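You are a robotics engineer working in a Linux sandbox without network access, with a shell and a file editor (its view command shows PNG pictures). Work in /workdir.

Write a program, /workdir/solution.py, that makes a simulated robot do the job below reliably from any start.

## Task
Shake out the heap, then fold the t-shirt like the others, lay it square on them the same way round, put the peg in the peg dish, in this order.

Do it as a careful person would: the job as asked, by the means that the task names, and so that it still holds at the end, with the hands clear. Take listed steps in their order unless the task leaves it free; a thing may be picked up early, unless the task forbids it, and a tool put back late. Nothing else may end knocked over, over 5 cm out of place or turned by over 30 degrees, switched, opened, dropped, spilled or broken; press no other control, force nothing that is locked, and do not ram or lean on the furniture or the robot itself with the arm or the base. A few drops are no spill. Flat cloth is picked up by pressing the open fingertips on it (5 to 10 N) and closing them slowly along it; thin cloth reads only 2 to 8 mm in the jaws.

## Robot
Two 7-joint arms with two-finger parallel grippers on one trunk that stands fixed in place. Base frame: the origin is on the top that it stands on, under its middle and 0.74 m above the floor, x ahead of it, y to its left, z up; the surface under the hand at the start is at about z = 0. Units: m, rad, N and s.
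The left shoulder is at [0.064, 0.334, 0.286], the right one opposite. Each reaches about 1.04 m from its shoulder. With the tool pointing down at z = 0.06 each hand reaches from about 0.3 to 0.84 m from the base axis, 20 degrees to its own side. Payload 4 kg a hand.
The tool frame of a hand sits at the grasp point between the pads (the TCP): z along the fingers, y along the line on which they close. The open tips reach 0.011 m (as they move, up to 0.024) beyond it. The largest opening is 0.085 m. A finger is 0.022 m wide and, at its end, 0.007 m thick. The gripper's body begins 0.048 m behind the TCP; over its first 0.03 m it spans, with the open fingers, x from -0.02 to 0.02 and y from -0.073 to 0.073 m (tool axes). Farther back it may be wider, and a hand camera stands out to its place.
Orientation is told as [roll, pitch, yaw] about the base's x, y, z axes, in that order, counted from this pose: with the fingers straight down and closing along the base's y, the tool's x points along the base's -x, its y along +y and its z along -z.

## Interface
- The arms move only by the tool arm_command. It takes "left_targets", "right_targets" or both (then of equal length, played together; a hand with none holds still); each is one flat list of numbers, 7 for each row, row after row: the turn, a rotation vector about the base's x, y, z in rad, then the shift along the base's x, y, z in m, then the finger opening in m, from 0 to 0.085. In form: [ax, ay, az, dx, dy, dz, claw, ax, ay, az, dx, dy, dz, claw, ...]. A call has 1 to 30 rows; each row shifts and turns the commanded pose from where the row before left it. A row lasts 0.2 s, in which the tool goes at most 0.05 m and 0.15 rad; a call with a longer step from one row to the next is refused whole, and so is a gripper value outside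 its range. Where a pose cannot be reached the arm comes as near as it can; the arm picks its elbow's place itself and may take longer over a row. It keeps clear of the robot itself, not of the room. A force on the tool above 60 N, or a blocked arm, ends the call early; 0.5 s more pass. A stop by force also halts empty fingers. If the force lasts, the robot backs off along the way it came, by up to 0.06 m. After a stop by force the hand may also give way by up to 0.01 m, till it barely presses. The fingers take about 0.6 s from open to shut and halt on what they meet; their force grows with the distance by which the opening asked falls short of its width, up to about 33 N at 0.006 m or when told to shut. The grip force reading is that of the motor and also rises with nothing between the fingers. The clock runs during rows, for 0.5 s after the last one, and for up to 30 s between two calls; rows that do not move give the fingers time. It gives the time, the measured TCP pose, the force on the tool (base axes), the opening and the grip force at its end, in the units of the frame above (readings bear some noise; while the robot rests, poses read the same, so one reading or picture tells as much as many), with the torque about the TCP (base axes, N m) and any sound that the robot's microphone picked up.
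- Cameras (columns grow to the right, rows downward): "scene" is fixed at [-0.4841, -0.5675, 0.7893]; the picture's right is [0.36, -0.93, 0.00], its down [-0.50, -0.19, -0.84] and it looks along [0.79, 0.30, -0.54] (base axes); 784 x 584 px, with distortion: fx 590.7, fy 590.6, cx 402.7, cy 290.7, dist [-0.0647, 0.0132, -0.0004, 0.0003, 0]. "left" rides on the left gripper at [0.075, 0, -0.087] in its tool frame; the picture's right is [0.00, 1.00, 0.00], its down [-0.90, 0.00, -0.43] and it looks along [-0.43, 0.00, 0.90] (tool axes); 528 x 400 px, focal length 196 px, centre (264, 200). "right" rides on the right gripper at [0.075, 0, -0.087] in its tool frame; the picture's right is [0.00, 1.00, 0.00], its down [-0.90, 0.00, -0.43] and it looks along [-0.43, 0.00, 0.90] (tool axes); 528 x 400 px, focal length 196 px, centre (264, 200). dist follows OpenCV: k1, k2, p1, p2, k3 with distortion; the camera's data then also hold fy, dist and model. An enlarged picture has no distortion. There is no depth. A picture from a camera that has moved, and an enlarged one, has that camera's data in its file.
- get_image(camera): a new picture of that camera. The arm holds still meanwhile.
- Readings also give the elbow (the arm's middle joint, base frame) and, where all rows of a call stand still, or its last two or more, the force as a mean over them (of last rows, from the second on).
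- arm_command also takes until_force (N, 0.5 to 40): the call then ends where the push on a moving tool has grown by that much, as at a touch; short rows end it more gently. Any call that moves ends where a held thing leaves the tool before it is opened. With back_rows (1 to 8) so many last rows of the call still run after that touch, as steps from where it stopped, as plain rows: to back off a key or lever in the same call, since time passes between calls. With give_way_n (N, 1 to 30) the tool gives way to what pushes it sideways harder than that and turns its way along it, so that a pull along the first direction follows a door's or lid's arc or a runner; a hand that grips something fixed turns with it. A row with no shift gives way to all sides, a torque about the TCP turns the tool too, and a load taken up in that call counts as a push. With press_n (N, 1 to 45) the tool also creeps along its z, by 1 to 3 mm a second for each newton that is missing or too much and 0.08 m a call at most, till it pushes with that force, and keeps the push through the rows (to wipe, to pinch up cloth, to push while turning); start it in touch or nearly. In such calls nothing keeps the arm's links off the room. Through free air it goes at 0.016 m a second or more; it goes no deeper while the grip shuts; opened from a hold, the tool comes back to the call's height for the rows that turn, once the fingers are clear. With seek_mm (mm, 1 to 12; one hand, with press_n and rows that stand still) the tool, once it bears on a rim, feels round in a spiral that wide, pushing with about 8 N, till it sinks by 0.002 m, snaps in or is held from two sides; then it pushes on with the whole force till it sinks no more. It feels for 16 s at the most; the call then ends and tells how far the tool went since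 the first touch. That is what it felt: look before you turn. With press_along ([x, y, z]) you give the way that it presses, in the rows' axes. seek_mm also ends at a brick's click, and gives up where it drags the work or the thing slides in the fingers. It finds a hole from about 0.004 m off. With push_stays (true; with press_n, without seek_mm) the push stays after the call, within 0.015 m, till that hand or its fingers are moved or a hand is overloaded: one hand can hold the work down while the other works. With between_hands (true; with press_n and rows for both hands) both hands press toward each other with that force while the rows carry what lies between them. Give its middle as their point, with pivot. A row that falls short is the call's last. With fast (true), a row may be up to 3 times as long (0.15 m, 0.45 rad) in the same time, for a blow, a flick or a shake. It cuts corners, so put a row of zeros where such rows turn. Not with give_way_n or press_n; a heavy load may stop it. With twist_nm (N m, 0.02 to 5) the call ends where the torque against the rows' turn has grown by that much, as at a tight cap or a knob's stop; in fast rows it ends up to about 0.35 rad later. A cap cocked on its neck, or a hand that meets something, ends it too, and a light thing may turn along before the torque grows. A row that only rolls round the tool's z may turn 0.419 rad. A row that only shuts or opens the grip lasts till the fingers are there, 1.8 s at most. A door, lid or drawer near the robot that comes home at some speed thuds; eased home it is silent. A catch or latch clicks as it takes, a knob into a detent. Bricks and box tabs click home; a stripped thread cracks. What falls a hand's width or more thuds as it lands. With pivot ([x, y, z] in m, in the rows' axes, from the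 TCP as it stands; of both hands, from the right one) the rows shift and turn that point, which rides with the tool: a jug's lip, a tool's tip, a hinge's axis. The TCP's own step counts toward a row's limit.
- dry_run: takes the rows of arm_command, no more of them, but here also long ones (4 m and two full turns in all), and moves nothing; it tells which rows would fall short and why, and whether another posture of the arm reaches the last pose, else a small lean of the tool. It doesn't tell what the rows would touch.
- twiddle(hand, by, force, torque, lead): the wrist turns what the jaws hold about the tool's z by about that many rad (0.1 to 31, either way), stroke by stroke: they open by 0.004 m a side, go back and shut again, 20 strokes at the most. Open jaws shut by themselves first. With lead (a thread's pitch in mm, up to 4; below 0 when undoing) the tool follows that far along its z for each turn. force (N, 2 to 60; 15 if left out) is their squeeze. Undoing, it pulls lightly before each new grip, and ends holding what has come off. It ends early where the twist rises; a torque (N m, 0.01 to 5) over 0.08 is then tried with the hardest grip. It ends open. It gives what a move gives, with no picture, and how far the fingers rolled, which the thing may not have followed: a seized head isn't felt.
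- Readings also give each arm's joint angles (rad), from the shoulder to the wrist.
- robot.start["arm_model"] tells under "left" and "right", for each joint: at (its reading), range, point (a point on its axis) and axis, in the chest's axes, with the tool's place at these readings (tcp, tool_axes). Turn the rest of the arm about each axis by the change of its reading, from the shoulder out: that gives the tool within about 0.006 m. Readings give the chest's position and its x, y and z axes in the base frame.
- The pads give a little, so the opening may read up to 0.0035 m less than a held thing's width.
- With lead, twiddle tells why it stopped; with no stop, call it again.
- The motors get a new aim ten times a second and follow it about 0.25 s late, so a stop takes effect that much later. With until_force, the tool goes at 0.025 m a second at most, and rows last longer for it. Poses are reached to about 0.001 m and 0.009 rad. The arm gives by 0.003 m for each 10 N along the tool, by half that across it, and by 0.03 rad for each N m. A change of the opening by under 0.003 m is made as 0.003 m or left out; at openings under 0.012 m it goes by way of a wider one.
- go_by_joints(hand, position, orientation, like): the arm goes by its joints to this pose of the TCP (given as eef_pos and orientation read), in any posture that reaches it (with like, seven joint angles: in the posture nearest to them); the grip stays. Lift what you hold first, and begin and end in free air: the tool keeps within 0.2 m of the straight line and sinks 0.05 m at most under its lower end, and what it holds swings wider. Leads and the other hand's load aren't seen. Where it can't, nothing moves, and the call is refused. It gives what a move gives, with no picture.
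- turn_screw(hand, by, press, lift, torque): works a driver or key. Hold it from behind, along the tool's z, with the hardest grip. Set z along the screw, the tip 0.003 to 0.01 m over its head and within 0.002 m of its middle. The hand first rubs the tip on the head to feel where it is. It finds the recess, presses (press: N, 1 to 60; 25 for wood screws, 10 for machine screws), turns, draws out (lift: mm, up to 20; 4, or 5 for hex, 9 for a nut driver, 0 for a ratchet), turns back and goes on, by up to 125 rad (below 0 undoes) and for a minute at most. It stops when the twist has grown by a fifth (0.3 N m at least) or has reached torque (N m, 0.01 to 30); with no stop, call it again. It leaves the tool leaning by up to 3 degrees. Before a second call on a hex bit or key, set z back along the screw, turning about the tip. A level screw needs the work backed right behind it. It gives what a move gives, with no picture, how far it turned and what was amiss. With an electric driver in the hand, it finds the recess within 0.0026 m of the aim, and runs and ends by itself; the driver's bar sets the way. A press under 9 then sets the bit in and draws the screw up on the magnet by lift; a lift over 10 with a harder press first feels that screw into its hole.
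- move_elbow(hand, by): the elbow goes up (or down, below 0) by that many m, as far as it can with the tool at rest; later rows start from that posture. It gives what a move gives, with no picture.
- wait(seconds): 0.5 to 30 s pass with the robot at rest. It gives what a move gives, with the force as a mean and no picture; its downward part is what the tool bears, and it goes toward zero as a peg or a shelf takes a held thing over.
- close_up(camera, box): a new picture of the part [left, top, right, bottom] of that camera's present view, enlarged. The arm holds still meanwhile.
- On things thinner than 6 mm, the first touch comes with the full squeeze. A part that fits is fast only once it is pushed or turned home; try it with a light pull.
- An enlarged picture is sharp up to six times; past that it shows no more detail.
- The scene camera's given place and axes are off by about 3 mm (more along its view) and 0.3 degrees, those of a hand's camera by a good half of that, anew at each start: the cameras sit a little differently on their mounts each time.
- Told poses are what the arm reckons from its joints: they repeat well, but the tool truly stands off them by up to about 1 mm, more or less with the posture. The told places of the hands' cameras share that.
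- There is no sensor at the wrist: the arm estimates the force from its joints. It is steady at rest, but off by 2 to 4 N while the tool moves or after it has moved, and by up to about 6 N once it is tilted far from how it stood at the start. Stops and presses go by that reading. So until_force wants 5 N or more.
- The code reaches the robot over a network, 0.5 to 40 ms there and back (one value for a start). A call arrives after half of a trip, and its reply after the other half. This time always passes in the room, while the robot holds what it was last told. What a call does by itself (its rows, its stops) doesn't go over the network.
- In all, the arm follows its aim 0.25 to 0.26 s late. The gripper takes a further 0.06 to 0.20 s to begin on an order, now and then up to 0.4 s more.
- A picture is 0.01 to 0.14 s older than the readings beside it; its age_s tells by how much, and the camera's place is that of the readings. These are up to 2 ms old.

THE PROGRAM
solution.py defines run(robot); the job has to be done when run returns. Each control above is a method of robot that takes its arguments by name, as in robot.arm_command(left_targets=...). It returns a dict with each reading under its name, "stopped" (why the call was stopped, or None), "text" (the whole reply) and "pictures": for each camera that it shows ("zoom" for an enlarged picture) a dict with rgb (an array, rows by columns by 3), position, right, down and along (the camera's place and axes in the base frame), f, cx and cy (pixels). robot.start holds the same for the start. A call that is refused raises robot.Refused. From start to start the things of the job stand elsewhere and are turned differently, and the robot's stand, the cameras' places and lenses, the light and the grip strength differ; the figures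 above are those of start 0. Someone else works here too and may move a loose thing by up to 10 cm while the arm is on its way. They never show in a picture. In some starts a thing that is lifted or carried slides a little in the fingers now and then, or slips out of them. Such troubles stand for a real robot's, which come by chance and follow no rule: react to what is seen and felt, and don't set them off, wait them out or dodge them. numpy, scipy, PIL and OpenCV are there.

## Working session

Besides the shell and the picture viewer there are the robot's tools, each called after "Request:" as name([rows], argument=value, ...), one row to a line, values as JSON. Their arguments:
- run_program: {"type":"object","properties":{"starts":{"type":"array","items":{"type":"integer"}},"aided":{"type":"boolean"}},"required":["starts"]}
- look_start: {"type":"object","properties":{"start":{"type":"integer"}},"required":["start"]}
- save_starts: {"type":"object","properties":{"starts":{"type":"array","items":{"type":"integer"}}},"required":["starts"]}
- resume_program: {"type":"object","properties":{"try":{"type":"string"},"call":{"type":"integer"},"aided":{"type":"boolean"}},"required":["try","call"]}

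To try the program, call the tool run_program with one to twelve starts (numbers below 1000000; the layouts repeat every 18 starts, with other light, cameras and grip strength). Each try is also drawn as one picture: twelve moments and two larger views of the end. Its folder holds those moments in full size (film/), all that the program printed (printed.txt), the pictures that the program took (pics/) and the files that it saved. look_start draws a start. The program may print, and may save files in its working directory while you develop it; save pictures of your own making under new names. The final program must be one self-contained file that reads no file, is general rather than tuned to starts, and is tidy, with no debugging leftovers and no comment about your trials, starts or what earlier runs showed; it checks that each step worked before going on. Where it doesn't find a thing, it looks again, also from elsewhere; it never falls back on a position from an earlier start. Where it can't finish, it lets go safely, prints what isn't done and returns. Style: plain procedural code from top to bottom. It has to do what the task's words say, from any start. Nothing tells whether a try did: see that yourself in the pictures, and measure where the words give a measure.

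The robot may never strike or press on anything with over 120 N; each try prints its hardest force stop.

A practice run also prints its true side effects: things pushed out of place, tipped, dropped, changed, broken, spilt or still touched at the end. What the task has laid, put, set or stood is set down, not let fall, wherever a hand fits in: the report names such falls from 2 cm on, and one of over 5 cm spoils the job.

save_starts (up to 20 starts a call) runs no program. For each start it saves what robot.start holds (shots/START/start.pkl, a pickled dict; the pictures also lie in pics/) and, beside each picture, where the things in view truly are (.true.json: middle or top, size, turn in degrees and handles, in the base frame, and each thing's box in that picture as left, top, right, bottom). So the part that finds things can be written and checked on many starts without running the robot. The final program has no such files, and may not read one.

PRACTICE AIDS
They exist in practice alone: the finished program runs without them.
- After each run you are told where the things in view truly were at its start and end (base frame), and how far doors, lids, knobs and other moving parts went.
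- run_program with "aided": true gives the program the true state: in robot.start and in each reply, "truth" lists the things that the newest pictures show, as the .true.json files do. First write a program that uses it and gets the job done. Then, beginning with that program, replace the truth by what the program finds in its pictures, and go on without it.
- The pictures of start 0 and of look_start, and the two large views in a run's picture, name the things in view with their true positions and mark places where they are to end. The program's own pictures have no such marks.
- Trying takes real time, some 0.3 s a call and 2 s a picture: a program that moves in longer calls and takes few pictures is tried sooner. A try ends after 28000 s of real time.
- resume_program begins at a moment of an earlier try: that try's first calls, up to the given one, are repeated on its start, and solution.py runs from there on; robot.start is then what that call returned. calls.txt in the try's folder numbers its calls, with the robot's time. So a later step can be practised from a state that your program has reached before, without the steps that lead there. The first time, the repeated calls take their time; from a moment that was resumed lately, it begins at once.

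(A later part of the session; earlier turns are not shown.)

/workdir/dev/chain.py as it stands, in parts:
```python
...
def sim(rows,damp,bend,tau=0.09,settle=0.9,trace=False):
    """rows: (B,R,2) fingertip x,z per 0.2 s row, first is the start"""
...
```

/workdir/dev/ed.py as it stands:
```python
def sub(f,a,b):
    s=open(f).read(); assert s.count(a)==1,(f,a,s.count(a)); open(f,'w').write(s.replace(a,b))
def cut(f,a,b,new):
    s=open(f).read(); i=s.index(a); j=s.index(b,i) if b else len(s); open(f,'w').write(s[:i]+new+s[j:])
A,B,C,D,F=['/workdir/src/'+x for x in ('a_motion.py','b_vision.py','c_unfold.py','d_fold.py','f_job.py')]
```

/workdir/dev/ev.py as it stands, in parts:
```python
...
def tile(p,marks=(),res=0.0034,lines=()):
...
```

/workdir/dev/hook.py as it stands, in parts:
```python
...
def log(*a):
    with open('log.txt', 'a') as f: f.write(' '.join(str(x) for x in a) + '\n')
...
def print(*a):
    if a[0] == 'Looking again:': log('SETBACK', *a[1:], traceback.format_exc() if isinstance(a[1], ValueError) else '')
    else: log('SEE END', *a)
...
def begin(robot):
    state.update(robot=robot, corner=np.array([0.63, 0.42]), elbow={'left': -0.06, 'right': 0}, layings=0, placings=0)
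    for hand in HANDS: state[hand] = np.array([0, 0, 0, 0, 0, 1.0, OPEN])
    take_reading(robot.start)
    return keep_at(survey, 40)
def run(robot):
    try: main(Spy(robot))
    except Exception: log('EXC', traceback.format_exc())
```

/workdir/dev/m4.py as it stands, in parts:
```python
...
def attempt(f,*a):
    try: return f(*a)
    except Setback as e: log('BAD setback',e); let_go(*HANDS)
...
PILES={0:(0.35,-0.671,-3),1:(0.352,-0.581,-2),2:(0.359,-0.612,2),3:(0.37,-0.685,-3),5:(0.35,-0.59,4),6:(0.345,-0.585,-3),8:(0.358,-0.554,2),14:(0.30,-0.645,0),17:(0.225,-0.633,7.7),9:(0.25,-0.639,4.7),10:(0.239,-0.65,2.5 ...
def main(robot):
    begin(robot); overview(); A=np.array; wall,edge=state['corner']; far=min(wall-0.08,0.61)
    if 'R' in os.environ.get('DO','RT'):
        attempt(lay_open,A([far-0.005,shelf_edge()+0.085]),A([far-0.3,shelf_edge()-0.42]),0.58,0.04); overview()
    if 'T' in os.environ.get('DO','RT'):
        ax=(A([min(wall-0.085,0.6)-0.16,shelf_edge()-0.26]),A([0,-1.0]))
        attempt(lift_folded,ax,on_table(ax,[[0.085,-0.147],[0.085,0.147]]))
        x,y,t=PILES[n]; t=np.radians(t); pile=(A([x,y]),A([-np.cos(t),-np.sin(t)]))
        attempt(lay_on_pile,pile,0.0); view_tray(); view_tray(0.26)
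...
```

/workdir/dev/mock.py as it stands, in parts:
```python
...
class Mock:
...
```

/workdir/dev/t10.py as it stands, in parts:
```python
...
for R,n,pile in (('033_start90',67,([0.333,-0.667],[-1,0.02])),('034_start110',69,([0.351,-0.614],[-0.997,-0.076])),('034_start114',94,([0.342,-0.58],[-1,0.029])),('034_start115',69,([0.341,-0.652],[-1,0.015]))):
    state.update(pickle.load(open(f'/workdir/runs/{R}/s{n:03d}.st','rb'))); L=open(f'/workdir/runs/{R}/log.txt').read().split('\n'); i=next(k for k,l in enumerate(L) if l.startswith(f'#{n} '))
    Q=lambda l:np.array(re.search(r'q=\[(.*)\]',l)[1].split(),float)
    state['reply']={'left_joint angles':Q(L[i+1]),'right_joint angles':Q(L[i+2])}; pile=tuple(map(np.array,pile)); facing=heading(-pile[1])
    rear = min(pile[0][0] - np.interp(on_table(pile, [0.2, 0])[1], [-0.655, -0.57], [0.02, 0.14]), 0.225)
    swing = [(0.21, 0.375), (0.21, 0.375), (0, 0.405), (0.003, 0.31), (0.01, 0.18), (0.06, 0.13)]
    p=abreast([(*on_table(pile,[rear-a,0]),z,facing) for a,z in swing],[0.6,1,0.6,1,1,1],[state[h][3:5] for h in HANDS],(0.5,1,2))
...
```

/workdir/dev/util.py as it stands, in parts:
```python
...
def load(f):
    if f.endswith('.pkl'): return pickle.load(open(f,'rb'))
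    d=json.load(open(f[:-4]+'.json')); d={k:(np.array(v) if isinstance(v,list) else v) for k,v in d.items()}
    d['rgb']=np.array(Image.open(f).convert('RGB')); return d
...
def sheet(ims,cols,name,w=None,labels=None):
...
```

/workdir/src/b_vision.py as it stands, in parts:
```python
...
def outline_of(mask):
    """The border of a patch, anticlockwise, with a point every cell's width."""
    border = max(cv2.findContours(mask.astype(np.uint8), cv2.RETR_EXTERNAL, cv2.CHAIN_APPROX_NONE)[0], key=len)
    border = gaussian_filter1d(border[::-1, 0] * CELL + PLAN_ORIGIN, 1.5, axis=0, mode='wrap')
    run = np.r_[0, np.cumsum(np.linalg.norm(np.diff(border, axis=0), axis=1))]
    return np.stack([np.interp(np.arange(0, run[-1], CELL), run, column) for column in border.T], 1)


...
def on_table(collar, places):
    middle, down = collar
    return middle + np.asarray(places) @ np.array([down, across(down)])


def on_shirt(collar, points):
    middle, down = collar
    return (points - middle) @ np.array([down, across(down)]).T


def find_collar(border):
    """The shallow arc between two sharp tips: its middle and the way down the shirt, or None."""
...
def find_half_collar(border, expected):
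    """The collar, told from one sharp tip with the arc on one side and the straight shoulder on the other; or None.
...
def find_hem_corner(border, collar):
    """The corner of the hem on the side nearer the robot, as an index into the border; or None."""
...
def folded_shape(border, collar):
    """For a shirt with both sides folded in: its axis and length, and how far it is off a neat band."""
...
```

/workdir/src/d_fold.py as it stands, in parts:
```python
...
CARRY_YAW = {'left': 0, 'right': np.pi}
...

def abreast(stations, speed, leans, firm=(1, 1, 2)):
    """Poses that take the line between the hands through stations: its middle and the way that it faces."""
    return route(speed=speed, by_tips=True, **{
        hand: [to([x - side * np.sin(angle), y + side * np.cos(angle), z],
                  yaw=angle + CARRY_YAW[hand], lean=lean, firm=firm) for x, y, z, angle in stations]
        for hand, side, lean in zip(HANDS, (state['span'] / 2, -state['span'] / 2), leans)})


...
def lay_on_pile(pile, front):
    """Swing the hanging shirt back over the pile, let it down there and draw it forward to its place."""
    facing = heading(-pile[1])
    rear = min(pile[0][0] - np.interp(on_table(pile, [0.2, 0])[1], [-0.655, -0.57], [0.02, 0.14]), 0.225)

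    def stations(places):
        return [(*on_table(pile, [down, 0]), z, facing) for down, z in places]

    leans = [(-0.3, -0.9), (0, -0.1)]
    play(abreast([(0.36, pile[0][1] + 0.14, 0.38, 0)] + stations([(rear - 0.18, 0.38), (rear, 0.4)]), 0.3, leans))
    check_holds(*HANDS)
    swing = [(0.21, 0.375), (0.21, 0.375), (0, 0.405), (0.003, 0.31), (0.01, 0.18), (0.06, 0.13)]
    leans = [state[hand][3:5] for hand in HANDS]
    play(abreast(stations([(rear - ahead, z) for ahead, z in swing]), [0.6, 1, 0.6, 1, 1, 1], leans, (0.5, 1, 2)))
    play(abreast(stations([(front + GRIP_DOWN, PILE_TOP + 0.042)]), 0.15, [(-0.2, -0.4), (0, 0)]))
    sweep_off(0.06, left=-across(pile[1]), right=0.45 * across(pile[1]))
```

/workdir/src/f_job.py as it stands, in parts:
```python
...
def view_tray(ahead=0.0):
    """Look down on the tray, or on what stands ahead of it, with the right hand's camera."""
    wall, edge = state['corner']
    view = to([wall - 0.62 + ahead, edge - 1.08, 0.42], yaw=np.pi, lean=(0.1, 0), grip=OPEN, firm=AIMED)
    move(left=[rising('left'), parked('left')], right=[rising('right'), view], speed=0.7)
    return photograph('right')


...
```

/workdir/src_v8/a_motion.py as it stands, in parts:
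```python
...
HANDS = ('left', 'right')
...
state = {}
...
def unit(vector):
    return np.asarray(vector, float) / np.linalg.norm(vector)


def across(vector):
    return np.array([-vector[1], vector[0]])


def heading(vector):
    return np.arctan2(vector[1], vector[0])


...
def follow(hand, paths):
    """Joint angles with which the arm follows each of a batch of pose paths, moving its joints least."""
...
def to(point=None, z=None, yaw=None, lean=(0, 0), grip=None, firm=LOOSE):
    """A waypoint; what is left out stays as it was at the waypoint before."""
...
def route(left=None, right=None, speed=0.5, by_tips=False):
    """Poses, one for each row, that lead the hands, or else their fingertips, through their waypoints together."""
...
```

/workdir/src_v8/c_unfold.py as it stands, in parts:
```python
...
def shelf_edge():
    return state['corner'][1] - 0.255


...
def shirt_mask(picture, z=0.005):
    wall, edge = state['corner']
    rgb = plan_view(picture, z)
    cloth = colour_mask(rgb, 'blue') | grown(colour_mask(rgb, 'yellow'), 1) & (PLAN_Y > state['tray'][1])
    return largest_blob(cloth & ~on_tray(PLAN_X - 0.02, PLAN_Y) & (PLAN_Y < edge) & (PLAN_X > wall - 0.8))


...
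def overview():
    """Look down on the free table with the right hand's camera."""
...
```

```bash
cd /workdir && sed -i 's/s{n:03d}.st/s{n+1:03d}.st/' dev/t10.py && python dev/t10.py; cat dev/g5.py dev/g6.py | head -70
```

```text
033_start90 0.225
  left [0.23 0.29 0.01 0.2  0.15 0.09 0.14 0.1 ] [7 7 7 7 7 3 2 7] [ 1.    1.5  -1.13  0.52  0.22  0.71  2.2 ]
  right [0.24 0.28 0.   0.25 0.24 0.17 0.19 0.12] [1 1 5 1 1 4 2 1] [-2.    1.05 -1.37  1.64  1.    1.44  0.46]
034_start110 0.225
  left [0.19 0.22 0.01 0.17 0.14 0.13 0.13 0.07] [7 7 4 7 7 2 2 7] [ 1.    1.42 -0.99  0.53  0.22  0.85  1.97]
  right [0.24 0.29 0.01 0.27 0.25 0.17 0.19 0.13] [1 1 5 1 1 4 2 1] [-1.94  1.09 -1.46  1.72  1.03  1.51  0.37]
034_start114 0.208
  left [0.25 0.26 0.   0.2  0.18 0.11 0.17 0.13] [7 7 4 7 7 2 2 4] [ 0.91  1.5  -1.03  0.43 -0.    1.11  2.23]
  right [0.31 0.31 0.02 0.24 0.24 0.2  0.27 0.13] [1 1 1 1 1 6 6 6] [-1.87  0.81 -1.08  1.78  0.66  1.24  0.53]
034_start115 0.225
  left [0.27 0.29 0.03 0.2  0.17 0.11 0.1  0.06] [7 7 3 7 7 2 2 2] [ 1.01  1.41 -0.86  0.56 -0.05  0.74  2.22]
  right [0.25 0.28 0.   0.26 0.24 0.17 0.19 0.12] [1 1 5 1 1 4 2 1] [-1.98  1.08 -1.41  1.66  1.02  1.48  0.4 ]
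import sys; sys.path.insert(0,'/workdir/dev'); from chain import *
import itertools
np.set_printoptions(precision=3,suppress=True,linewidth=200)
models=[(d,b,dz) for d in (0.4,1.2) for b in (1500,) for dz in (-0.02,0,0.02)]
c=[]
for A,z,d0,d1,d2,f in itertools.product((0.16,0.2,0.24),(0.38,0.40,0.42),(0,0.02),(0.06,0.1,0.14),(0.1,0.14),(0,0.02)):
    r=[(0,z),(-A/2,z),(-A,z),(-A,z),(-A/2,z),(0,z-d0),(-0.003,z-d0-d1),(-0.01-f,max(z-d0-d1-d2,0.14)),(-0.06,0.13)]
    c.append(((A,z,d0,d1,d2,f),np.array(r)))
c.append(('base',np.array([(0,.38),(-.08,.38),(-.16,.38),(-.16,.38),(-.08,.38),(0,.38),(-.005,.32),(-.04,.22),(-.08,.15)])))
R=np.array([np.c_[-r[:,0],r[:,1]-0.024+dz] for _,r in c for d,b,dz in models]); D=np.array([m[0] for _ in c for m in models]); Bn=np.array([m[1] for _ in c for m in models],float)
res=np.concatenate([-sim(R,D,Bn,tau,0.5)[:,-1,0].reshape(len(c),-1) for tau in (0.06,0.1)],1)
for A in (0.16,0.2,0.24):
  for z in (0.38,0.4,0.42):
    for i in [i for i in np.argsort(-res.min(1)-0.3*res.mean(1)) if c[i][0][:2]==(A,z)][:2]: print(c[i][0],res[i])
print('base',res[-1])
import sys; sys.path.insert(0,'/workdir/dev'); from chain import *
np.set_printoptions(precision=3,suppress=True,linewidth=200)
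models=[(d,b,dz) for d in (0.4,1.2) for b in (1500,) for dz in (-0.02,0,0.02)]
c=[]
for A,zf,z,z1,z2 in ((.22,.41,.41,.315,.18),(.21,.375,.405,.31,.18),(.21,.375,.405,.33,.19),(.21,.385,.40,.32,.18),(.2,.36,.41,.33,.19)):
    c.append(((A,zf,z,z1,z2),np.array([(0,.4),(-A/2,(zf+.4)/2),(-A,zf),(-A,zf),(-A/2,(zf+z)/2),(0,z),(-0.003,z1),(-0.01,z2),(-0.06,0.13)])))
R=np.array([np.c_[-r[:,0],r[:,1]-0.024+dz] for _,r in c for d,b,dz in models]); D=np.array([m[0] for _ in c for m in models]); Bn=np.array([m[1] for _ in c for m in models],float)
res=np.concatenate([-sim(R,D,Bn,tau,0.5)[:,-1,0].reshape(len(c),-1) for tau in (0.06,0.1)],1)
for i in range(len(c)): print(c[i][0],res[i])
```

```bash
cd /workdir && cat > dev/t11.py <<'E'
import re,glob,collections
T=collections.defaultdict(dict)
for R in ['runs/033_start90']+sorted(glob.glob('runs/034*')):
    t0=None; cnt=collections.Counter()
    for l in open(R+'/log.txt'):
        m=re.match(r'#(\d+) \[\d+s t=([\d.]+) cpu=([\d.]+)\] (\w+) (\S*)(?: rows=(\d+))?',l)
        if not m: continue
        t=float(m[2])
        if m[4]=='arm_command' and t0:
            k=m[5].split('>'); k='>'.join(k[-2:]) if k[-1] in('pinch','sweep_off') else k[-1]
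            T[k].setdefault(R[-3:],[]).append(round(t-t0-float(m[3])-0.5-0.2*int(m[6]),1))
        if t>0: t0=t
for k in ('fold_sides>pinch','fold_sides','fold_in_half','lift_folded>pinch','lift_folded','lay_on_pile','lay_on_pile>sweep_off','let_go'): print(k,{a:b[:5] for a,b in T[k].items()})
E
python dev/t11.py; grep -E "^ *(6[7-9]|7[0-3])[ :.]" runs/034_start115/calls.txt; cat runs/034_start115/printed.txt | head
```

```text
fold_sides>pinch {}
fold_sides {'t90': [0.2, 0.3, 0.1], '110': [0.9, 0.2, 0.2], '114': [0.2, 0.1, 0.0], '115': [0.1, 0.9, 0.0], '117': [0.2, 0.1, 0.0], '125': [0.2, 0.0, 0.1]}
fold_in_half {'t90': [0.2], '110': [0.8], '114': [0.2], '115': [-0.0], '125': [0.2]}
lift_folded>pinch {'t90': [0.7, 0.5], '110': [0.7, 0.9], '114': [0.6, 0.7], '115': [0.6, 0.8]}
lift_folded {'t90': [0.7], '110': [0.0], '114': [0.7], '115': [0.0]}
lay_on_pile {'t90': [1.0, 0.6, 0.1], '110': [0.1, 0.2, 0.1], '114': [0.2, 1.2, 0.3], '115': [0.9, 1.1, 0.1]}
lay_on_pile>sweep_off {'110': [0.2], '114': [0.8], '115': [0.7]}
let_go {'110': [0.8, 0.8, -0.0, 0.8, 0.8], '114': [0.0, 0.6, 0.1, 0.8, 0.2], '115': [0.1, -0.0, 0.1, 0.7], '117': [0.8, 0.0, 0.0, 0.9, 0.0], '120': [0.8, 0.1, 0.6, 0.0, -0.0], '125': [0.1, 0.8, 0.0, 0.8, 0.8]}
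67 179.3 s arm_command
68 179.3 s get_image
69 182.8 s arm_command
70 182.8 s get_image
71 186.2 s arm_command
72 186.2 s get_image
73 187.7 s arm_command
```

```bash
cd /workdir && cat dev/chain.py; cat > dev/g7.py <<'E'
import sys; sys.path.insert(0,'/workdir/dev'); from chain import *
import itertools
np.set_printoptions(precision=3,suppress=True,linewidth=200)
models=[(d,1500,dz) for d in (0.4,1.2) for dz in (-0.015,0.015)]
c=[]
for A,zf,z,z1,z2,b in itertools.product((0.21,0.25,0.29),(0.375,0.40),(0.385,0.405,0.43),(0.03,0.06,0.095,0.13),(0.1,0.14),(0,0.03)):
    c.append(((A,zf,z,z1,z2,b),np.array([(0,.4),(-A/2,(zf+.4)/2),(-A,zf),(-A,zf),(-A/2-b/2,(zf+z)/2),(-b,z),(-0.003,z-z1),(-0.01,max(z-z1-z2,0.14)),(-0.06,0.13)])))
R=np.array([np.c_[-r[:,0],r[:,1]-0.024+dz] for _,r in c for d,b,dz in models]); D=np.array([m[0] for _ in c for m in models]); Bn=np.array([m[1] for _ in c for m in models],float)
res=np.concatenate([-sim(R,D,Bn,tau,0.5)[:,-1,0].reshape(len(c),-1) for tau in (0.06,0.1)],1)
for A in (0.21,0.25,0.29):
    for i in [i for i in np.argsort(-res.min(1)-0.3*res.mean(1)) if c[i][0][0]==A][:5]: print(c[i][0],res[i])
print([res[i] for i in range(len(c)) if c[i][0]==(0.21,0.375,0.405,0.095,0.14,0)])
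E
time python dev/g7.py
```

```text
import numpy as np
N=14; L=0.275; l=L/N; FLOOR=0.053
def sim(rows,damp,bend,tau=0.09,settle=0.9,trace=False):
    """rows: (B,R,2) fingertip x,z per 0.2 s row, first is the start"""
    B,R,_=rows.shape; dt=0.004; T=int((0.2*(R-1)+settle)/dt)
    p=np.repeat(rows[:,:1],N+1,1).astype(float); p[...,1]-=l*np.arange(N+1); p[...,1]=np.maximum(p[...,1],FLOOR); v=np.zeros_like(p)
    a=rows[:,0].copy(); b=a.copy(); tr=[]
    for k in range(T):
        u=min(k*dt/0.2,R-1-1e-9); i=int(u); ref=rows[:,i]+(u-i)*(rows[:,i+1]-rows[:,i])
        a+=dt/tau*(ref-a); b+=dt/tau*(a-b)
        v[...,1]-=9.81*dt; v*=1-damp[:,None,None]*dt
        c=p[:,:-2]-2*p[:,1:-1]+p[:,2:]; cv=v[:,:-2]-2*v[:,1:-1]+v[:,2:]; f=(bend[:,None,None]*c+3*cv)*dt
        v[:,:-2]-=f; v[:,2:]-=f; v[:,1:-1]+=2*f
        q=p+v*dt; q[:,0]=b; pen=np.zeros((B,N+1))
        for it in range(12):
            for s in (0,1):
                d=q[:,s+1::2]-q[:,s:-1:2]; n=np.linalg.norm(d,axis=-1,keepdims=True); d*=0.5*(1-l/n)
                q[:,s:-1:2]+=d; q[:,s+1::2]-=d; q[:,0]=b
            e=np.maximum(FLOOR-q[...,1],0); q[...,1]+=e; pen+=e
        dx=q[...,0]-p[...,0]; q[...,0]-=np.sign(dx)*np.minimum(np.abs(dx),0.8*pen)
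        v=(q-p)/dt; p=q
        if trace and k%25==0: tr.append(p.copy())
    return (p,tr) if trace else p
if __name__=='__main__':
    r=0.105; rows=np.array([(r,.36),(r+.08,.36),(r+.16,.36),(r+.16,.36),(r+.08,.36),(r,.36),(r,.31),(r+.02,.2),(r+.045,.14),(r+.045,.14),(r+.045,.14),(r+.045,.14),(r+.05,.1),(r+.05,.065)])
    for tau in (0.06,0.09,0.12):
        D,Bn=[g.ravel() for g in np.meshgrid([0.5,1.5,3,5],[300,3000])]
        p=sim(np.repeat(rows[None],8,0),D,Bn,tau); print(tau,(r-p[:,-1,0]).round(3))
(0.21, 0.4, 0.405, 0.095, 0.14, 0) [0.198 0.176 0.192 0.178 0.178 0.155 0.158 0.152]
(0.21, 0.375, 0.405, 0.095, 0.14, 0) [0.198 0.175 0.191 0.177 0.179 0.154 0.156 0.152]
(0.21, 0.4, 0.43, 0.13, 0.14, 0) [0.2   0.179 0.191 0.179 0.18  0.158 0.152 0.151]
(0.21, 0.375, 0.43, 0.13, 0.14, 0) [0.2   0.179 0.192 0.179 0.181 0.158 0.152 0.151]
(0.21, 0.375, 0.385, 0.06, 0.14, 0) [0.192 0.168 0.189 0.172 0.173 0.147 0.161 0.15 ]
(0.25, 0.4, 0.43, 0.13, 0.14, 0) [0.202 0.18  0.203 0.186 0.187 0.162 0.174 0.163]
(0.25, 0.375, 0.43, 0.13, 0.14, 0) [0.201 0.179 0.203 0.185 0.187 0.161 0.174 0.164]
(0.25, 0.375, 0.405, 0.095, 0.14, 0) [0.197 0.175 0.202 0.182 0.184 0.157 0.176 0.162]
(0.25, 0.4, 0.405, 0.095, 0.14, 0) [0.199 0.175 0.202 0.182 0.183 0.156 0.175 0.161]
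(0.25, 0.4, 0.385, 0.06, 0.14, 0) [0.195 0.168 0.197 0.174 0.176 0.149 0.175 0.156]
(0.29, 0.375, 0.405, 0.13, 0.14, 0) [0.206 0.193 0.206 0.191 0.201 0.179 0.192 0.18 ]
(0.29, 0.4, 0.405, 0.13, 0.14, 0) [0.206 0.193 0.206 0.191 0.202 0.178 0.192 0.181]
(0.29, 0.375, 0.43, 0.13, 0.14, 0) [0.204 0.181 0.207 0.188 0.188 0.161 0.186 0.168]
(0.29, 0.4, 0.43, 0.13, 0.14, 0) [0.204 0.182 0.207 0.188 0.189 0.161 0.186 0.167]
(0.29, 0.375, 0.405, 0.13, 0.1, 0) [0.197 0.172 0.203 0.181 0.186 0.159 0.183 0.165]
[array([0.198, 0.175, 0.191, 0.177, 0.179, 0.154, 0.156, 0.152])]
real	0m10.177s
user	0m10.136s
sys	0m0.140s
```

```bash
cd /workdir && python - <<'E'
exec(open('dev/ed.py').read())
sub(D,'''def abreast(stations, speed, leans, firm=(1, 1, 2)):
    """Poses that take the line between the hands through stations: its middle and the way that it faces."""
    return route(speed=speed, by_tips=True, **{
        hand: [to([x - side * np.sin(angle), y + side * np.cos(angle), z],
                  yaw=angle + CARRY_YAW[hand], lean=lean, firm=firm) for x, y, z, angle in stations]
''','''def abreast(stations, speed, leans, firm=(1, 1, 2), wag=0.0):
    """Poses that take the line between the hands through stations: its middle and the way that it faces.

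    With wag, the hands lean by so much more for each metre that they go forward, which spares the arms' joints."""
    x0 = (state['left'][0] + state['right'][0]) / 2
    return route(speed=speed, by_tips=True, **{
        hand: [to([x - side * np.sin(angle), y + side * np.cos(angle), z], yaw=angle + CARRY_YAW[hand],
                  lean=np.add(lean, [wag * (x - x0), 0]), firm=firm) for x, y, z, angle in stations]
''')
E
cat > dev/t12.py <<'E'
import sys,os; sys.path.insert(0,'/workdir/dev')
s=open('/workdir/dev/m4.py').read(); exec(s[:s.index('def main(robot)')])
PILES.update({6:(0.342,-0.58,-1.7),2:(0.351,-0.614,4.4),7:(0.341,-0.652,-1)})
def main(robot):
    begin(robot); overview(); A=np.array; wall,edge=state['corner']
    ax=(A([min(wall-0.085,0.6)-0.16,shelf_edge()-0.26]),A([0,-1.0]))
    attempt(lift_folded,ax,on_table(ax,[[0.085,-0.147],[0.085,0.147]]))
    x,y,t=PILES[n]; t=np.radians(t); pile=(A([x,y]),A([-np.cos(t),-np.sin(t)]))
    inner=play; out=[]
    def play2(p):
        if any(np.linalg.norm(np.diff(v[:,:3],axis=0),axis=1).max()>0.1 for v in p.values()):
            for h in HANDS:
                dense=np.concatenate([np.linspace(a,b,5)[1:] for a,b in zip(np.r_[[state[h]],p[h][:-1]],p[h])])
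                q=follow(h,dense[None])[0][3::4]; d=np.diff(np.r_[[state['reply'][h+'_joint angles']],q],axis=0)
                sys.stdout.write(f"{n:2d} {h[0]} {(100*abs(d).max(1)).astype(int)} j{''.join(map(str,abs(d).argmax(1)+1))} step={np.linalg.norm(np.diff(np.r_[[state[h]],p[h]][:,:3],axis=0),axis=1).max():.3f} lean {state[h][3:5].round(1)} {p[h][1,3:5].round(1)} {p[h][-2,3:5].round(1)} x={p[h][-3,0]:.2f}\n")
        inner(p)
    globals()['play']=play2
    attempt(lay_on_pile,pile,0.0); view_tray()
run(Mock(n,globals()))
os.system("grep -A12 -E 'EXC' log.txt; grep BAD log.txt | cut -c1-150")
E
try(){ for n in ${1:-0 6 2 9 17}; do python dev/t12.py $n; done; }; try "0 6 17"
python - <<'E'
exec(open('/workdir/dev/ed.py').read())
sub(D,"swing = [(0.21, 0.375), (0.21, 0.375), (0, 0.405), (0.003, 0.31), (0.01, 0.18), (0.06, 0.13)]","swing = [(0.26, 0.38), (0.26, 0.38), (0, 0.405), (0.003, 0.29), (0.01, 0.16), (0.06, 0.13)]")
sub(D,"[0.6, 1, 0.6, 1, 1, 1], leans, (0.5, 1, 2)))","[0.7, 1, 0.7, 1, 1, 1], leans, (0.5, 1, 2), 1.8))")
E
try "0 6 8 9 17"
```

```text
 0 l [30 30  0 19 20 11 13  8] j77777222 step=0.127 lean [-0.5 -1. ] [-0.3 -1.3] [-0.5 -0.8] x=0.14
 0 r [24 26  0 25 25 15 19 11] j11411221 step=0.130 lean [-0.  -0.1] [ 0.  -0.2] [-0.1  0.1] x=0.12
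 6 l [16 19  4 16 18 15 20 12] j14477225 step=0.130 lean [-0.3 -0.8] [-0.2 -1. ] [-0.5 -0.5] x=0.15
 6 r [26 29  0 29 28 16 22 14] j11411431 step=0.130 lean [-0.  -0.1] [ 0.1 -0.1] [-0.1  0. ] x=0.14
17 l [22 14  0 12 14 12 18  5] j77411227 step=0.129 lean [-0.8 -1. ] [-0.7 -1.1] [-0.9 -0.8] x=0.03
17 r [21 21  1 23 20 14 21  9] j71417231 step=0.129 lean [ 0.3 -0.4] [ 0.3 -0.3] [ 0.3 -0.2] x=0.03
 0 l [19 24  0 16 13 15 10  7] j77766223 step=0.127 lean [-0.5 -1. ] [ 0.  -1.3] [-0.4 -0.8] x=0.14
 0 r [17 22  0 20 19 17 20  7] j16461426 step=0.130 lean [-0.  -0.1] [ 0.4 -0.1] [-0.   0.1] x=0.12
 6 l [ 8 11  4 19 13 20 19 14] j54466225 step=0.129 lean [-0.3 -0.8] [ 0.1 -0.9] [-0.5 -0.5] x=0.15
 6 r [21 25  0 23 22 19 21  8] j66461432 step=0.130 lean [-0.  -0.1] [ 0.4 -0. ] [-0.  0.] x=0.14
 8 l [ 9 10  5 19 12 20 21 16] j54666225 step=0.130 lean [-0.3 -0.8] [ 0.1 -0.9] [-0.6 -0.5] x=0.15
 8 r [22 26  0 24 22 19 23  8] j66461432 step=0.130 lean [-0.  -0.1] [ 0.4 -0. ] [-0.  0.] x=0.15
 9 l [15 17  0  8 10 15 16  4] j77711223 step=0.128 lean [-0.8 -0.9] [-0.4 -1.1] [-0.8 -0.8] x=0.04
 9 r [21 25  1 22 20 18 22  8] j76611332 step=0.130 lean [ 0.2 -0.3] [ 0.7 -0.2] [ 0.2 -0.2] x=0.03
17 l [12 13  0  8  9 16 17  5] j77711223 step=0.129 lean [-0.8 -1. ] [-0.4 -1. ] [-0.8 -0.8] x=0.03
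17 r [22 25  1 22 20 18 22  9] j76617332 step=0.129 lean [ 0.3 -0.4] [ 0.7 -0.2] [ 0.3 -0.3] x=0.03
```

```bash
cd /workdir && try(){ for n in ${1:-0 6 2 9 17}; do python dev/t12.py $n; done; }; sed -i 's/(0.5, 1, 2), 1.8))/(0.5, 1, 2), 1.5))/; s/swing = \[(0.26, 0.38), (0.26, 0.38)/swing = [(0.25, 0.38), (0.25, 0.38)/' src/d_fold.py; try "0 3 6 8 2 9 14 17" | cut -c1-130
```

```text
 0 l [21 26  0 19 15 15 12  5] j77777223 step=0.127 lean [-0.5 -1. ] [-0.  -1.3] [-0.5 -0.8] x=0.14
 0 r [18 18  0 18 20 17 20  7] j16411426 step=0.130 lean [-0.  -0.1] [ 0.3 -0.1] [-0.   0.1] x=0.12
 3 l [21 28  1 19 14 11 15  5] j67376224 step=0.128 lean [-0.4 -1.1] [ 0.1 -1.3] [-0.4 -0.9] x=0.16
 3 r [18 18  0 17 19 18 19  7] j16611426 step=0.130 lean [-0.  -0.1] [ 0.3 -0.1] [-0.   0.1] x=0.14
 6 l [ 8 12  4 16 13 20 19 13] j74467225 step=0.130 lean [-0.3 -0.8] [ 0.1 -0.9] [-0.5 -0.5] x=0.15
 6 r [21 21  0 21 23 19 22  8] j16411431 step=0.130 lean [-0.  -0.1] [ 0.3 -0.1] [-0.  0.] x=0.14
 8 l [ 8 11  4 15 13 21 21 15] j14467225 step=0.130 lean [-0.3 -0.8] [ 0.1 -0.9] [-0.6 -0.5] x=0.15
 8 r [20 22  0 22 23 19 23  8] j16411431 step=0.130 lean [-0.  -0.1] [ 0.4 -0.1] [-0.  0.] x=0.15
 2 l [13 14  1 10  9 20 12  8] j77377223 step=0.127 lean [-0.4 -0.9] [-0. -1.] [-0.5 -0.7] x=0.13
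 2 r [18 19  0 20 21 17 20  7] j16411421 step=0.130 lean [-0.  -0.1] [ 0.3 -0.1] [-0.  0.] x=0.14
 9 l [17 17  0  9 10 15 16  4] j77511223 step=0.129 lean [-0.8 -0.9] [-0.4 -1.1] [-0.8 -0.8] x=0.04
 9 r [21 22  1 22 20 18 22  7] j76611332 step=0.130 lean [ 0.2 -0.3] [ 0.6 -0.2] [ 0.2 -0.2] x=0.03
14 l [21 22  0 12 10 14 15  3] j77777223 step=0.128 lean [-0.7 -0.9] [-0.3 -1.1] [-0.7 -0.8] x=0.09
14 r [19 22  1 22 21 16 20  8] j66611332 step=0.130 lean [ 0.2 -0.1] [ 0.6 -0.1] [ 0.2 -0. ] x=0.07
17 l [13 13  0  9 10 15 17  5] j77511223 step=0.129 lean [-0.8 -1. ] [-0.4 -1. ] [-0.8 -0.8] x=0.03
17 r [22 22  1 22 20 17 21  8] j76417332 step=0.129 lean [ 0.3 -0.4] [ 0.6 -0.2] [ 0.3 -0.3] x=0.03
```

```bash
cd /workdir && python dev/big.py 0.0019 4 034 114#33 114#46 114#59 117#28 120#28 120#49 120#62 120#76 125#28 125#42 125#56 125#71 117#42 117#56 117#89 117#102; for s in 114 117 120 125; do echo $s $(grep -E "SEE (length|flap|bare)" runs/034_start$s/log.txt | cut -c5-40 | sed -E 's/(\.[0-9]{3})[0-9]+/\1/g' | tr '\n' ';'); done
```

```text
114 length 0.730;length 0.630;length 0.774;flap 0.037;length 0.609;
117 length 0.612;length 0.749;flap 0.081;bare [ 0.29 -0.274] [ 0.185 -0.305];length 0.705;flap 0.037;length 0.738;length 0.760;
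120 length 0.750;length 0.705;length 0.784;length 0.689;length 0.705;
125 length 0.776;length 0.640;length 0.705;flap 0.076;bare [ 0.324 -0.276] [ 0.227 -0.331];length 0.705;flap 0.037;
```

View /workdir/v/a.png

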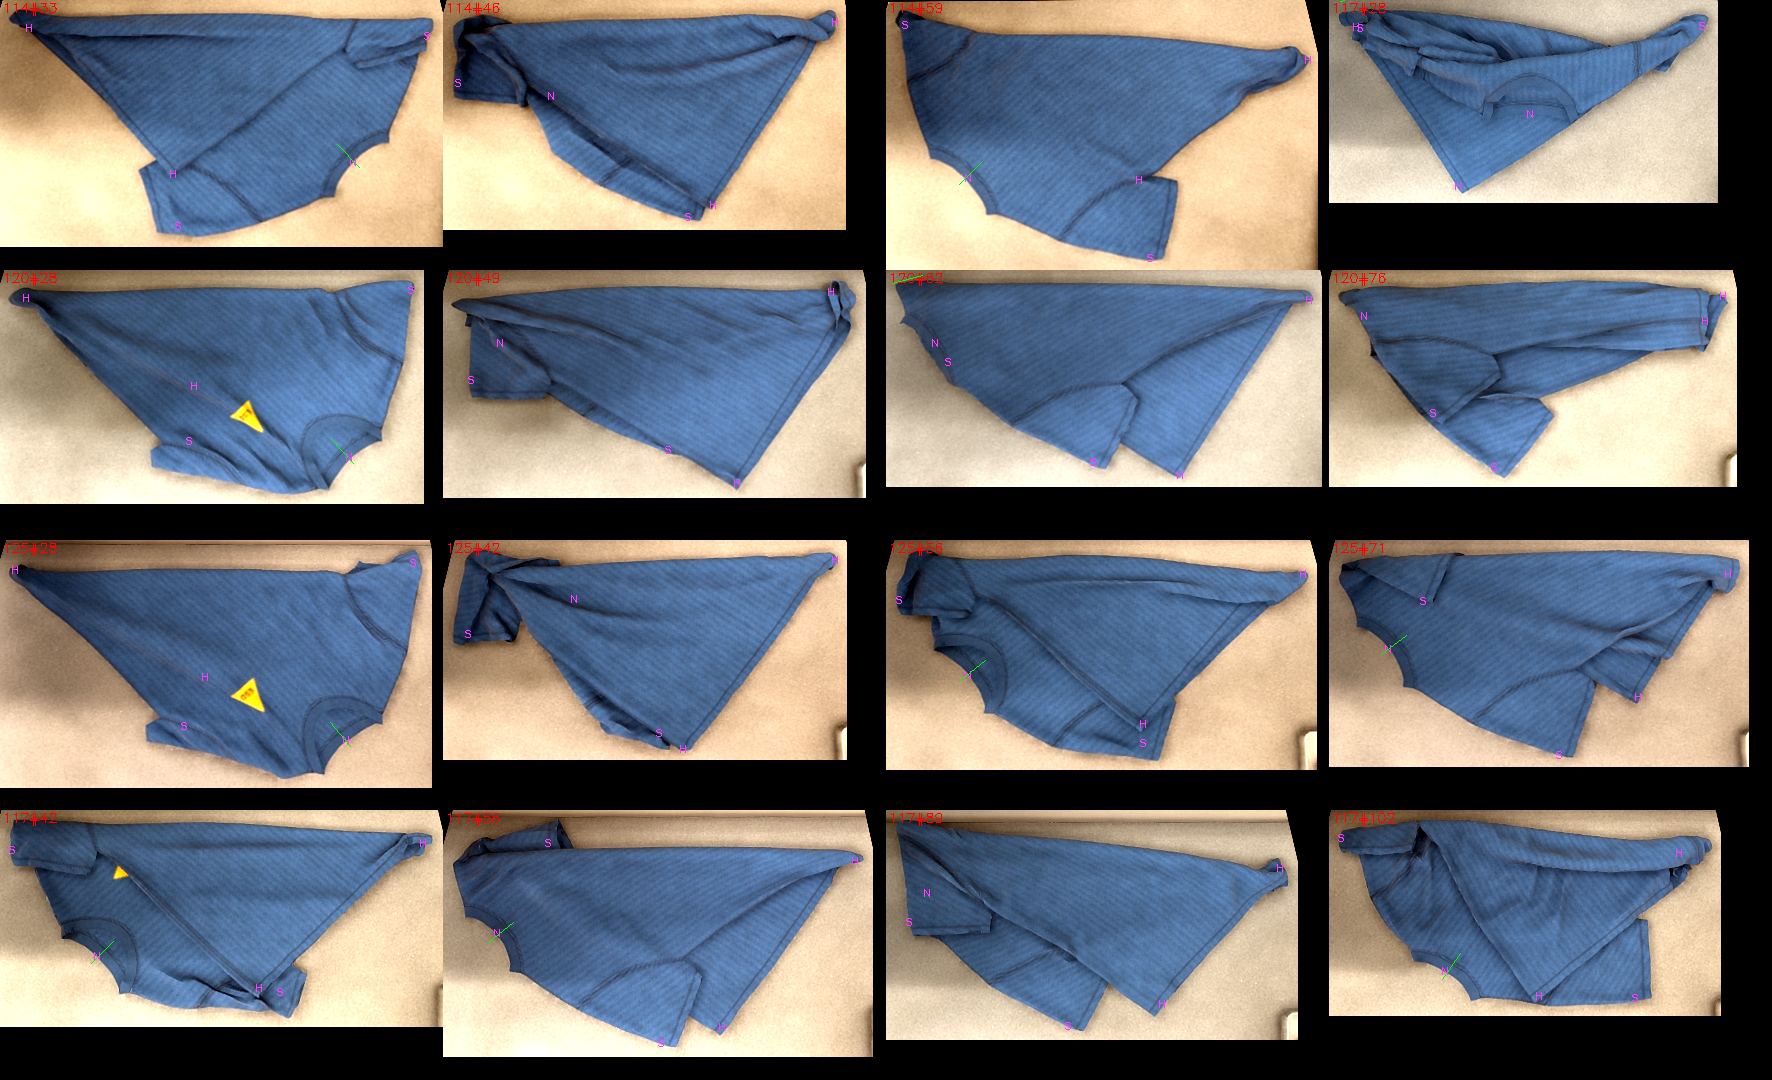

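```bash
cd /workdir && cat > dev/t13.py <<'E'
exec(open('/workdir/dev/ev.py').read())
import re
log=lambda *a:None
rows=[]
for d in sorted(glob.glob('/workdir/runs/02[5-9]*')+glob.glob('/workdir/runs/03[04]*')):
    if not os.path.exists(d+'/log.txt'): continue
    L=open(d+'/log.txt').read().split('\n'); fs=sorted(glob.glob(d+'/p*look_rightz.pkl')); ns=[int(os.path.basename(f)[1:4]) for f in fs]
    for k in range(len(fs)-1):
        i=next((j for j,l in enumerate(L) if l.startswith(f'#{ns[k]+1} ')),None); e=next(j for j,l in enumerate(L) if l.startswith(f'#{ns[k+1]} '))
        if i is None or 'hang_again' not in L[i] or not L[i+1].strip().startswith('l ') or any('SETB' in l for l in L[i:e]): continue
        p=load(fs[k]); state['corner']=p['corner']; state['tray']=p['corner']-[0.36,0.925]; b=outline_of(shirt_mask(p)); c=find_collar(b) or find_half_collar(b,False)
        if not c: continue
        pose=pickle.load(open(f'{d}/s{ns[k]+1:03d}.st','rb'))['left']; at=on_shirt(c,pose[:2])
        if np.linalg.norm(at)>0.3: continue
        a=(heading(c[0]-pose[:2])-pose[5]+np.pi)%(2*np.pi)-np.pi
        q=load(fs[k+1]); q['name']=f"{d[14:17]}/{d[23:]}#{ns[k+1]}"; p['name']=f'{np.degrees(a):.0f} {at.round(2)}'
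        rows.append((a,np.vstack([tile(p,[(pose[:2],(255,0,0))],0.0056),tile(q,[],0.0056)])))
rows.sort(key=lambda r:r[0]); print(len(rows)); sheet([r[1] for r in rows],9,'/workdir/v/a.png')
E
python dev/t13.py
```

```text
24
```

View /workdir/v/a.png

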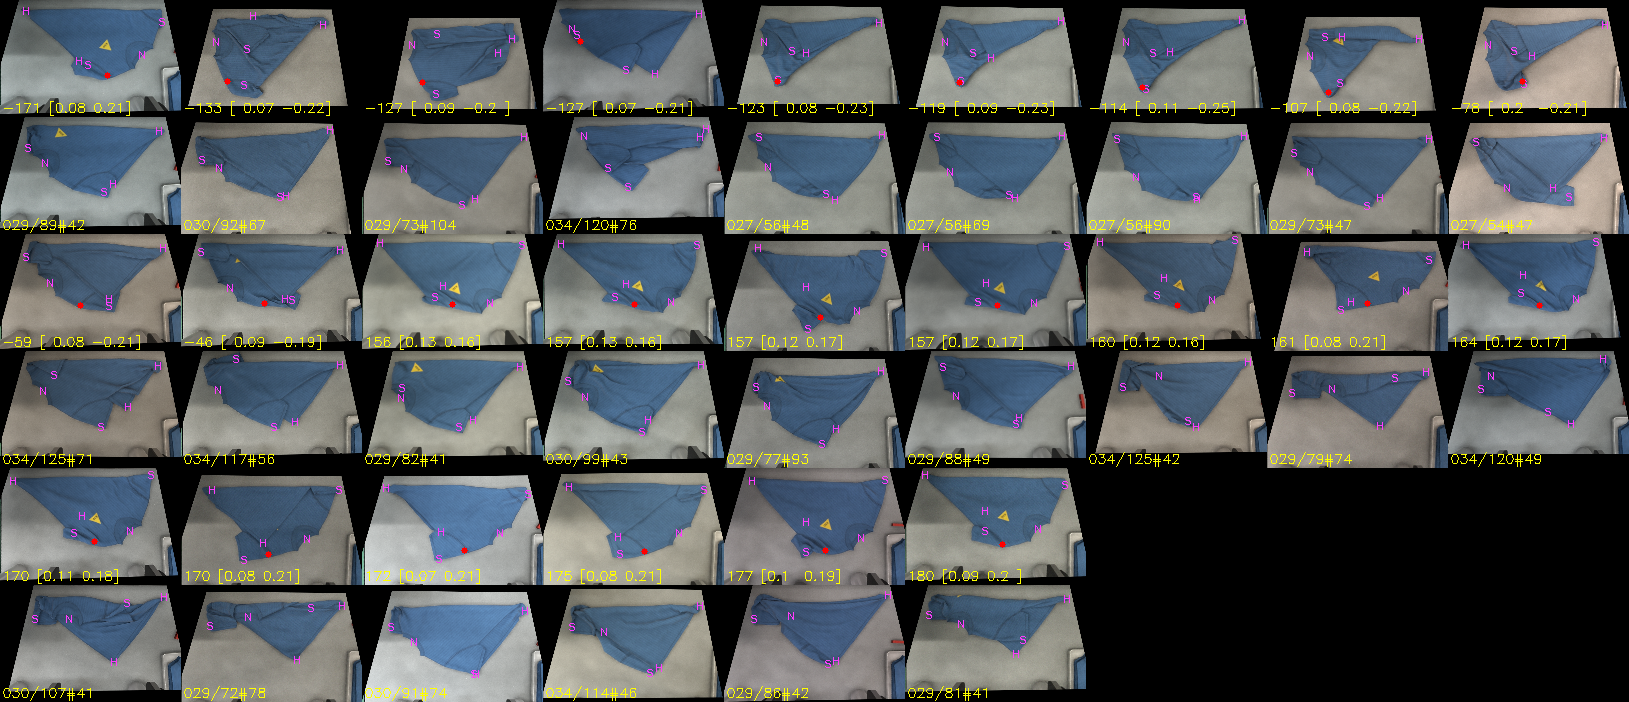

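```bash
cd /workdir && cat > dev/t14.py <<'E'
exec(open('/workdir/dev/ev.py').read())
import re
log=lambda *a:None
ims=[]
for d in sorted(glob.glob('/workdir/runs/029*')+glob.glob('/workdir/runs/03[04]*')):
    L=open(d+'/log.txt').read().split('\n'); fs=sorted(glob.glob(d+'/p*look_rightz.pkl')); ns=[int(os.path.basename(f)[1:4]) for f in fs]
    for k in range(len(fs)-1):
        i=next((j for j,l in enumerate(L) if l.startswith(f'#{ns[k]+1} ')),None)
        if i is None or 'fold_sides' not in L[i]: continue
        p=load(fs[k]); state['corner']=p['corner']; state['tray']=p['corner']-[0.36,0.925]; b=outline_of(shirt_mask(p)); c=find_collar(b) or find_half_collar(b,True)
        j=find_hem_corner(b,c); hem=np.roll(b,-j,0); u=unit(hem[80]-hem[10]); near=np.abs((hem[:260]-hem[40])@across(u))<0.04; w=((hem[:260][near]-hem[0])@u).max()
        H=min(np.array(p['truth']['own_corners'])[:2,:2],key=lambda h:np.linalg.norm(h-hem[0])); st=pickle.load(open(f'{d}/s{ns[k]+1:03d}.st','rb'))
        q=load(fs[k+1]); b2=outline_of(shirt_mask(q)); c2=find_collar(b2) or find_half_collar(b2,True); r=folded_shape(b2,c2) if c2 else (0,0,1)
        name=f"{d[14:17]}/{d[23:]}#{ns[k]}"; print(name,f"wall={p['corner'][0]:.2f} hemw={w:.3f} tuck={(H-hem[0])@u:.3f} corner={on_shirt(c,hem[0])} x={hem[0,0]:.2f} reach={on_shirt(c,b)[:,1].min():.2f} -> L={r[1]:.3f} flaw={r[2]:.3f}")
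        p['name']=name; q['name']=''; ims.append(np.vstack([tile(p,[(st[h][:2],(255,0,0)) for h in HANDS],0.0042),tile(q,[],0.0042)[:110]]))
sheet(ims,7,'/workdir/v/a.png')
E
python dev/t14.py
```

```text
029/78#74 wall=0.74 hemw=0.374 tuck=0.010 corner=[ 0.651 -0.284] x=0.25 reach=-0.28 -> L=0.675 flaw=0.020
029/82#59 wall=0.64 hemw=0.373 tuck=0.008 corner=[ 0.664 -0.298] x=0.21 reach=-0.30 -> L=0.673 flaw=0.025
029/89#61 wall=0.64 hemw=0.377 tuck=0.006 corner=[ 0.66  -0.296] x=0.21 reach=-0.30 -> L=0.681 flaw=0.021
030/90#42 wall=0.74 hemw=0.349 tuck=0.034 corner=[ 0.624 -0.301] x=0.28 reach=-0.32 -> L=0.674 flaw=0.024
030/99#61 wall=0.65 hemw=0.338 tuck=-0.001 corner=[ 0.662 -0.296] x=0.26 reach=-0.30 -> L=0.681 flaw=0.027
034/110#42 wall=0.74 hemw=0.359 tuck=0.018 corner=[ 0.658 -0.282] x=0.28 reach=-0.30 -> L=0.675 flaw=0.011
034/114#67 wall=0.73 hemw=0.293 tuck=-0.002 corner=[ 0.667 -0.157] x=0.30 reach=-0.25 -> L=0.678 flaw=0.020
034/115#42 wall=0.73 hemw=0.343 tuck=-0.005 corner=[ 0.672 -0.26 ] x=0.29 reach=-0.30 -> L=0.679 flaw=0.023
034/117#65 wall=0.64 hemw=0.301 tuck=0.054 corner=[ 0.641 -0.171] x=0.22 reach=-0.20 -> L=0.000 flaw=1.000
034/125#80 wall=0.64 hemw=0.299 tuck=0.016 corner=[ 0.664 -0.231] x=0.25 reach=-0.25 -> L=0.690 flaw=0.023
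```

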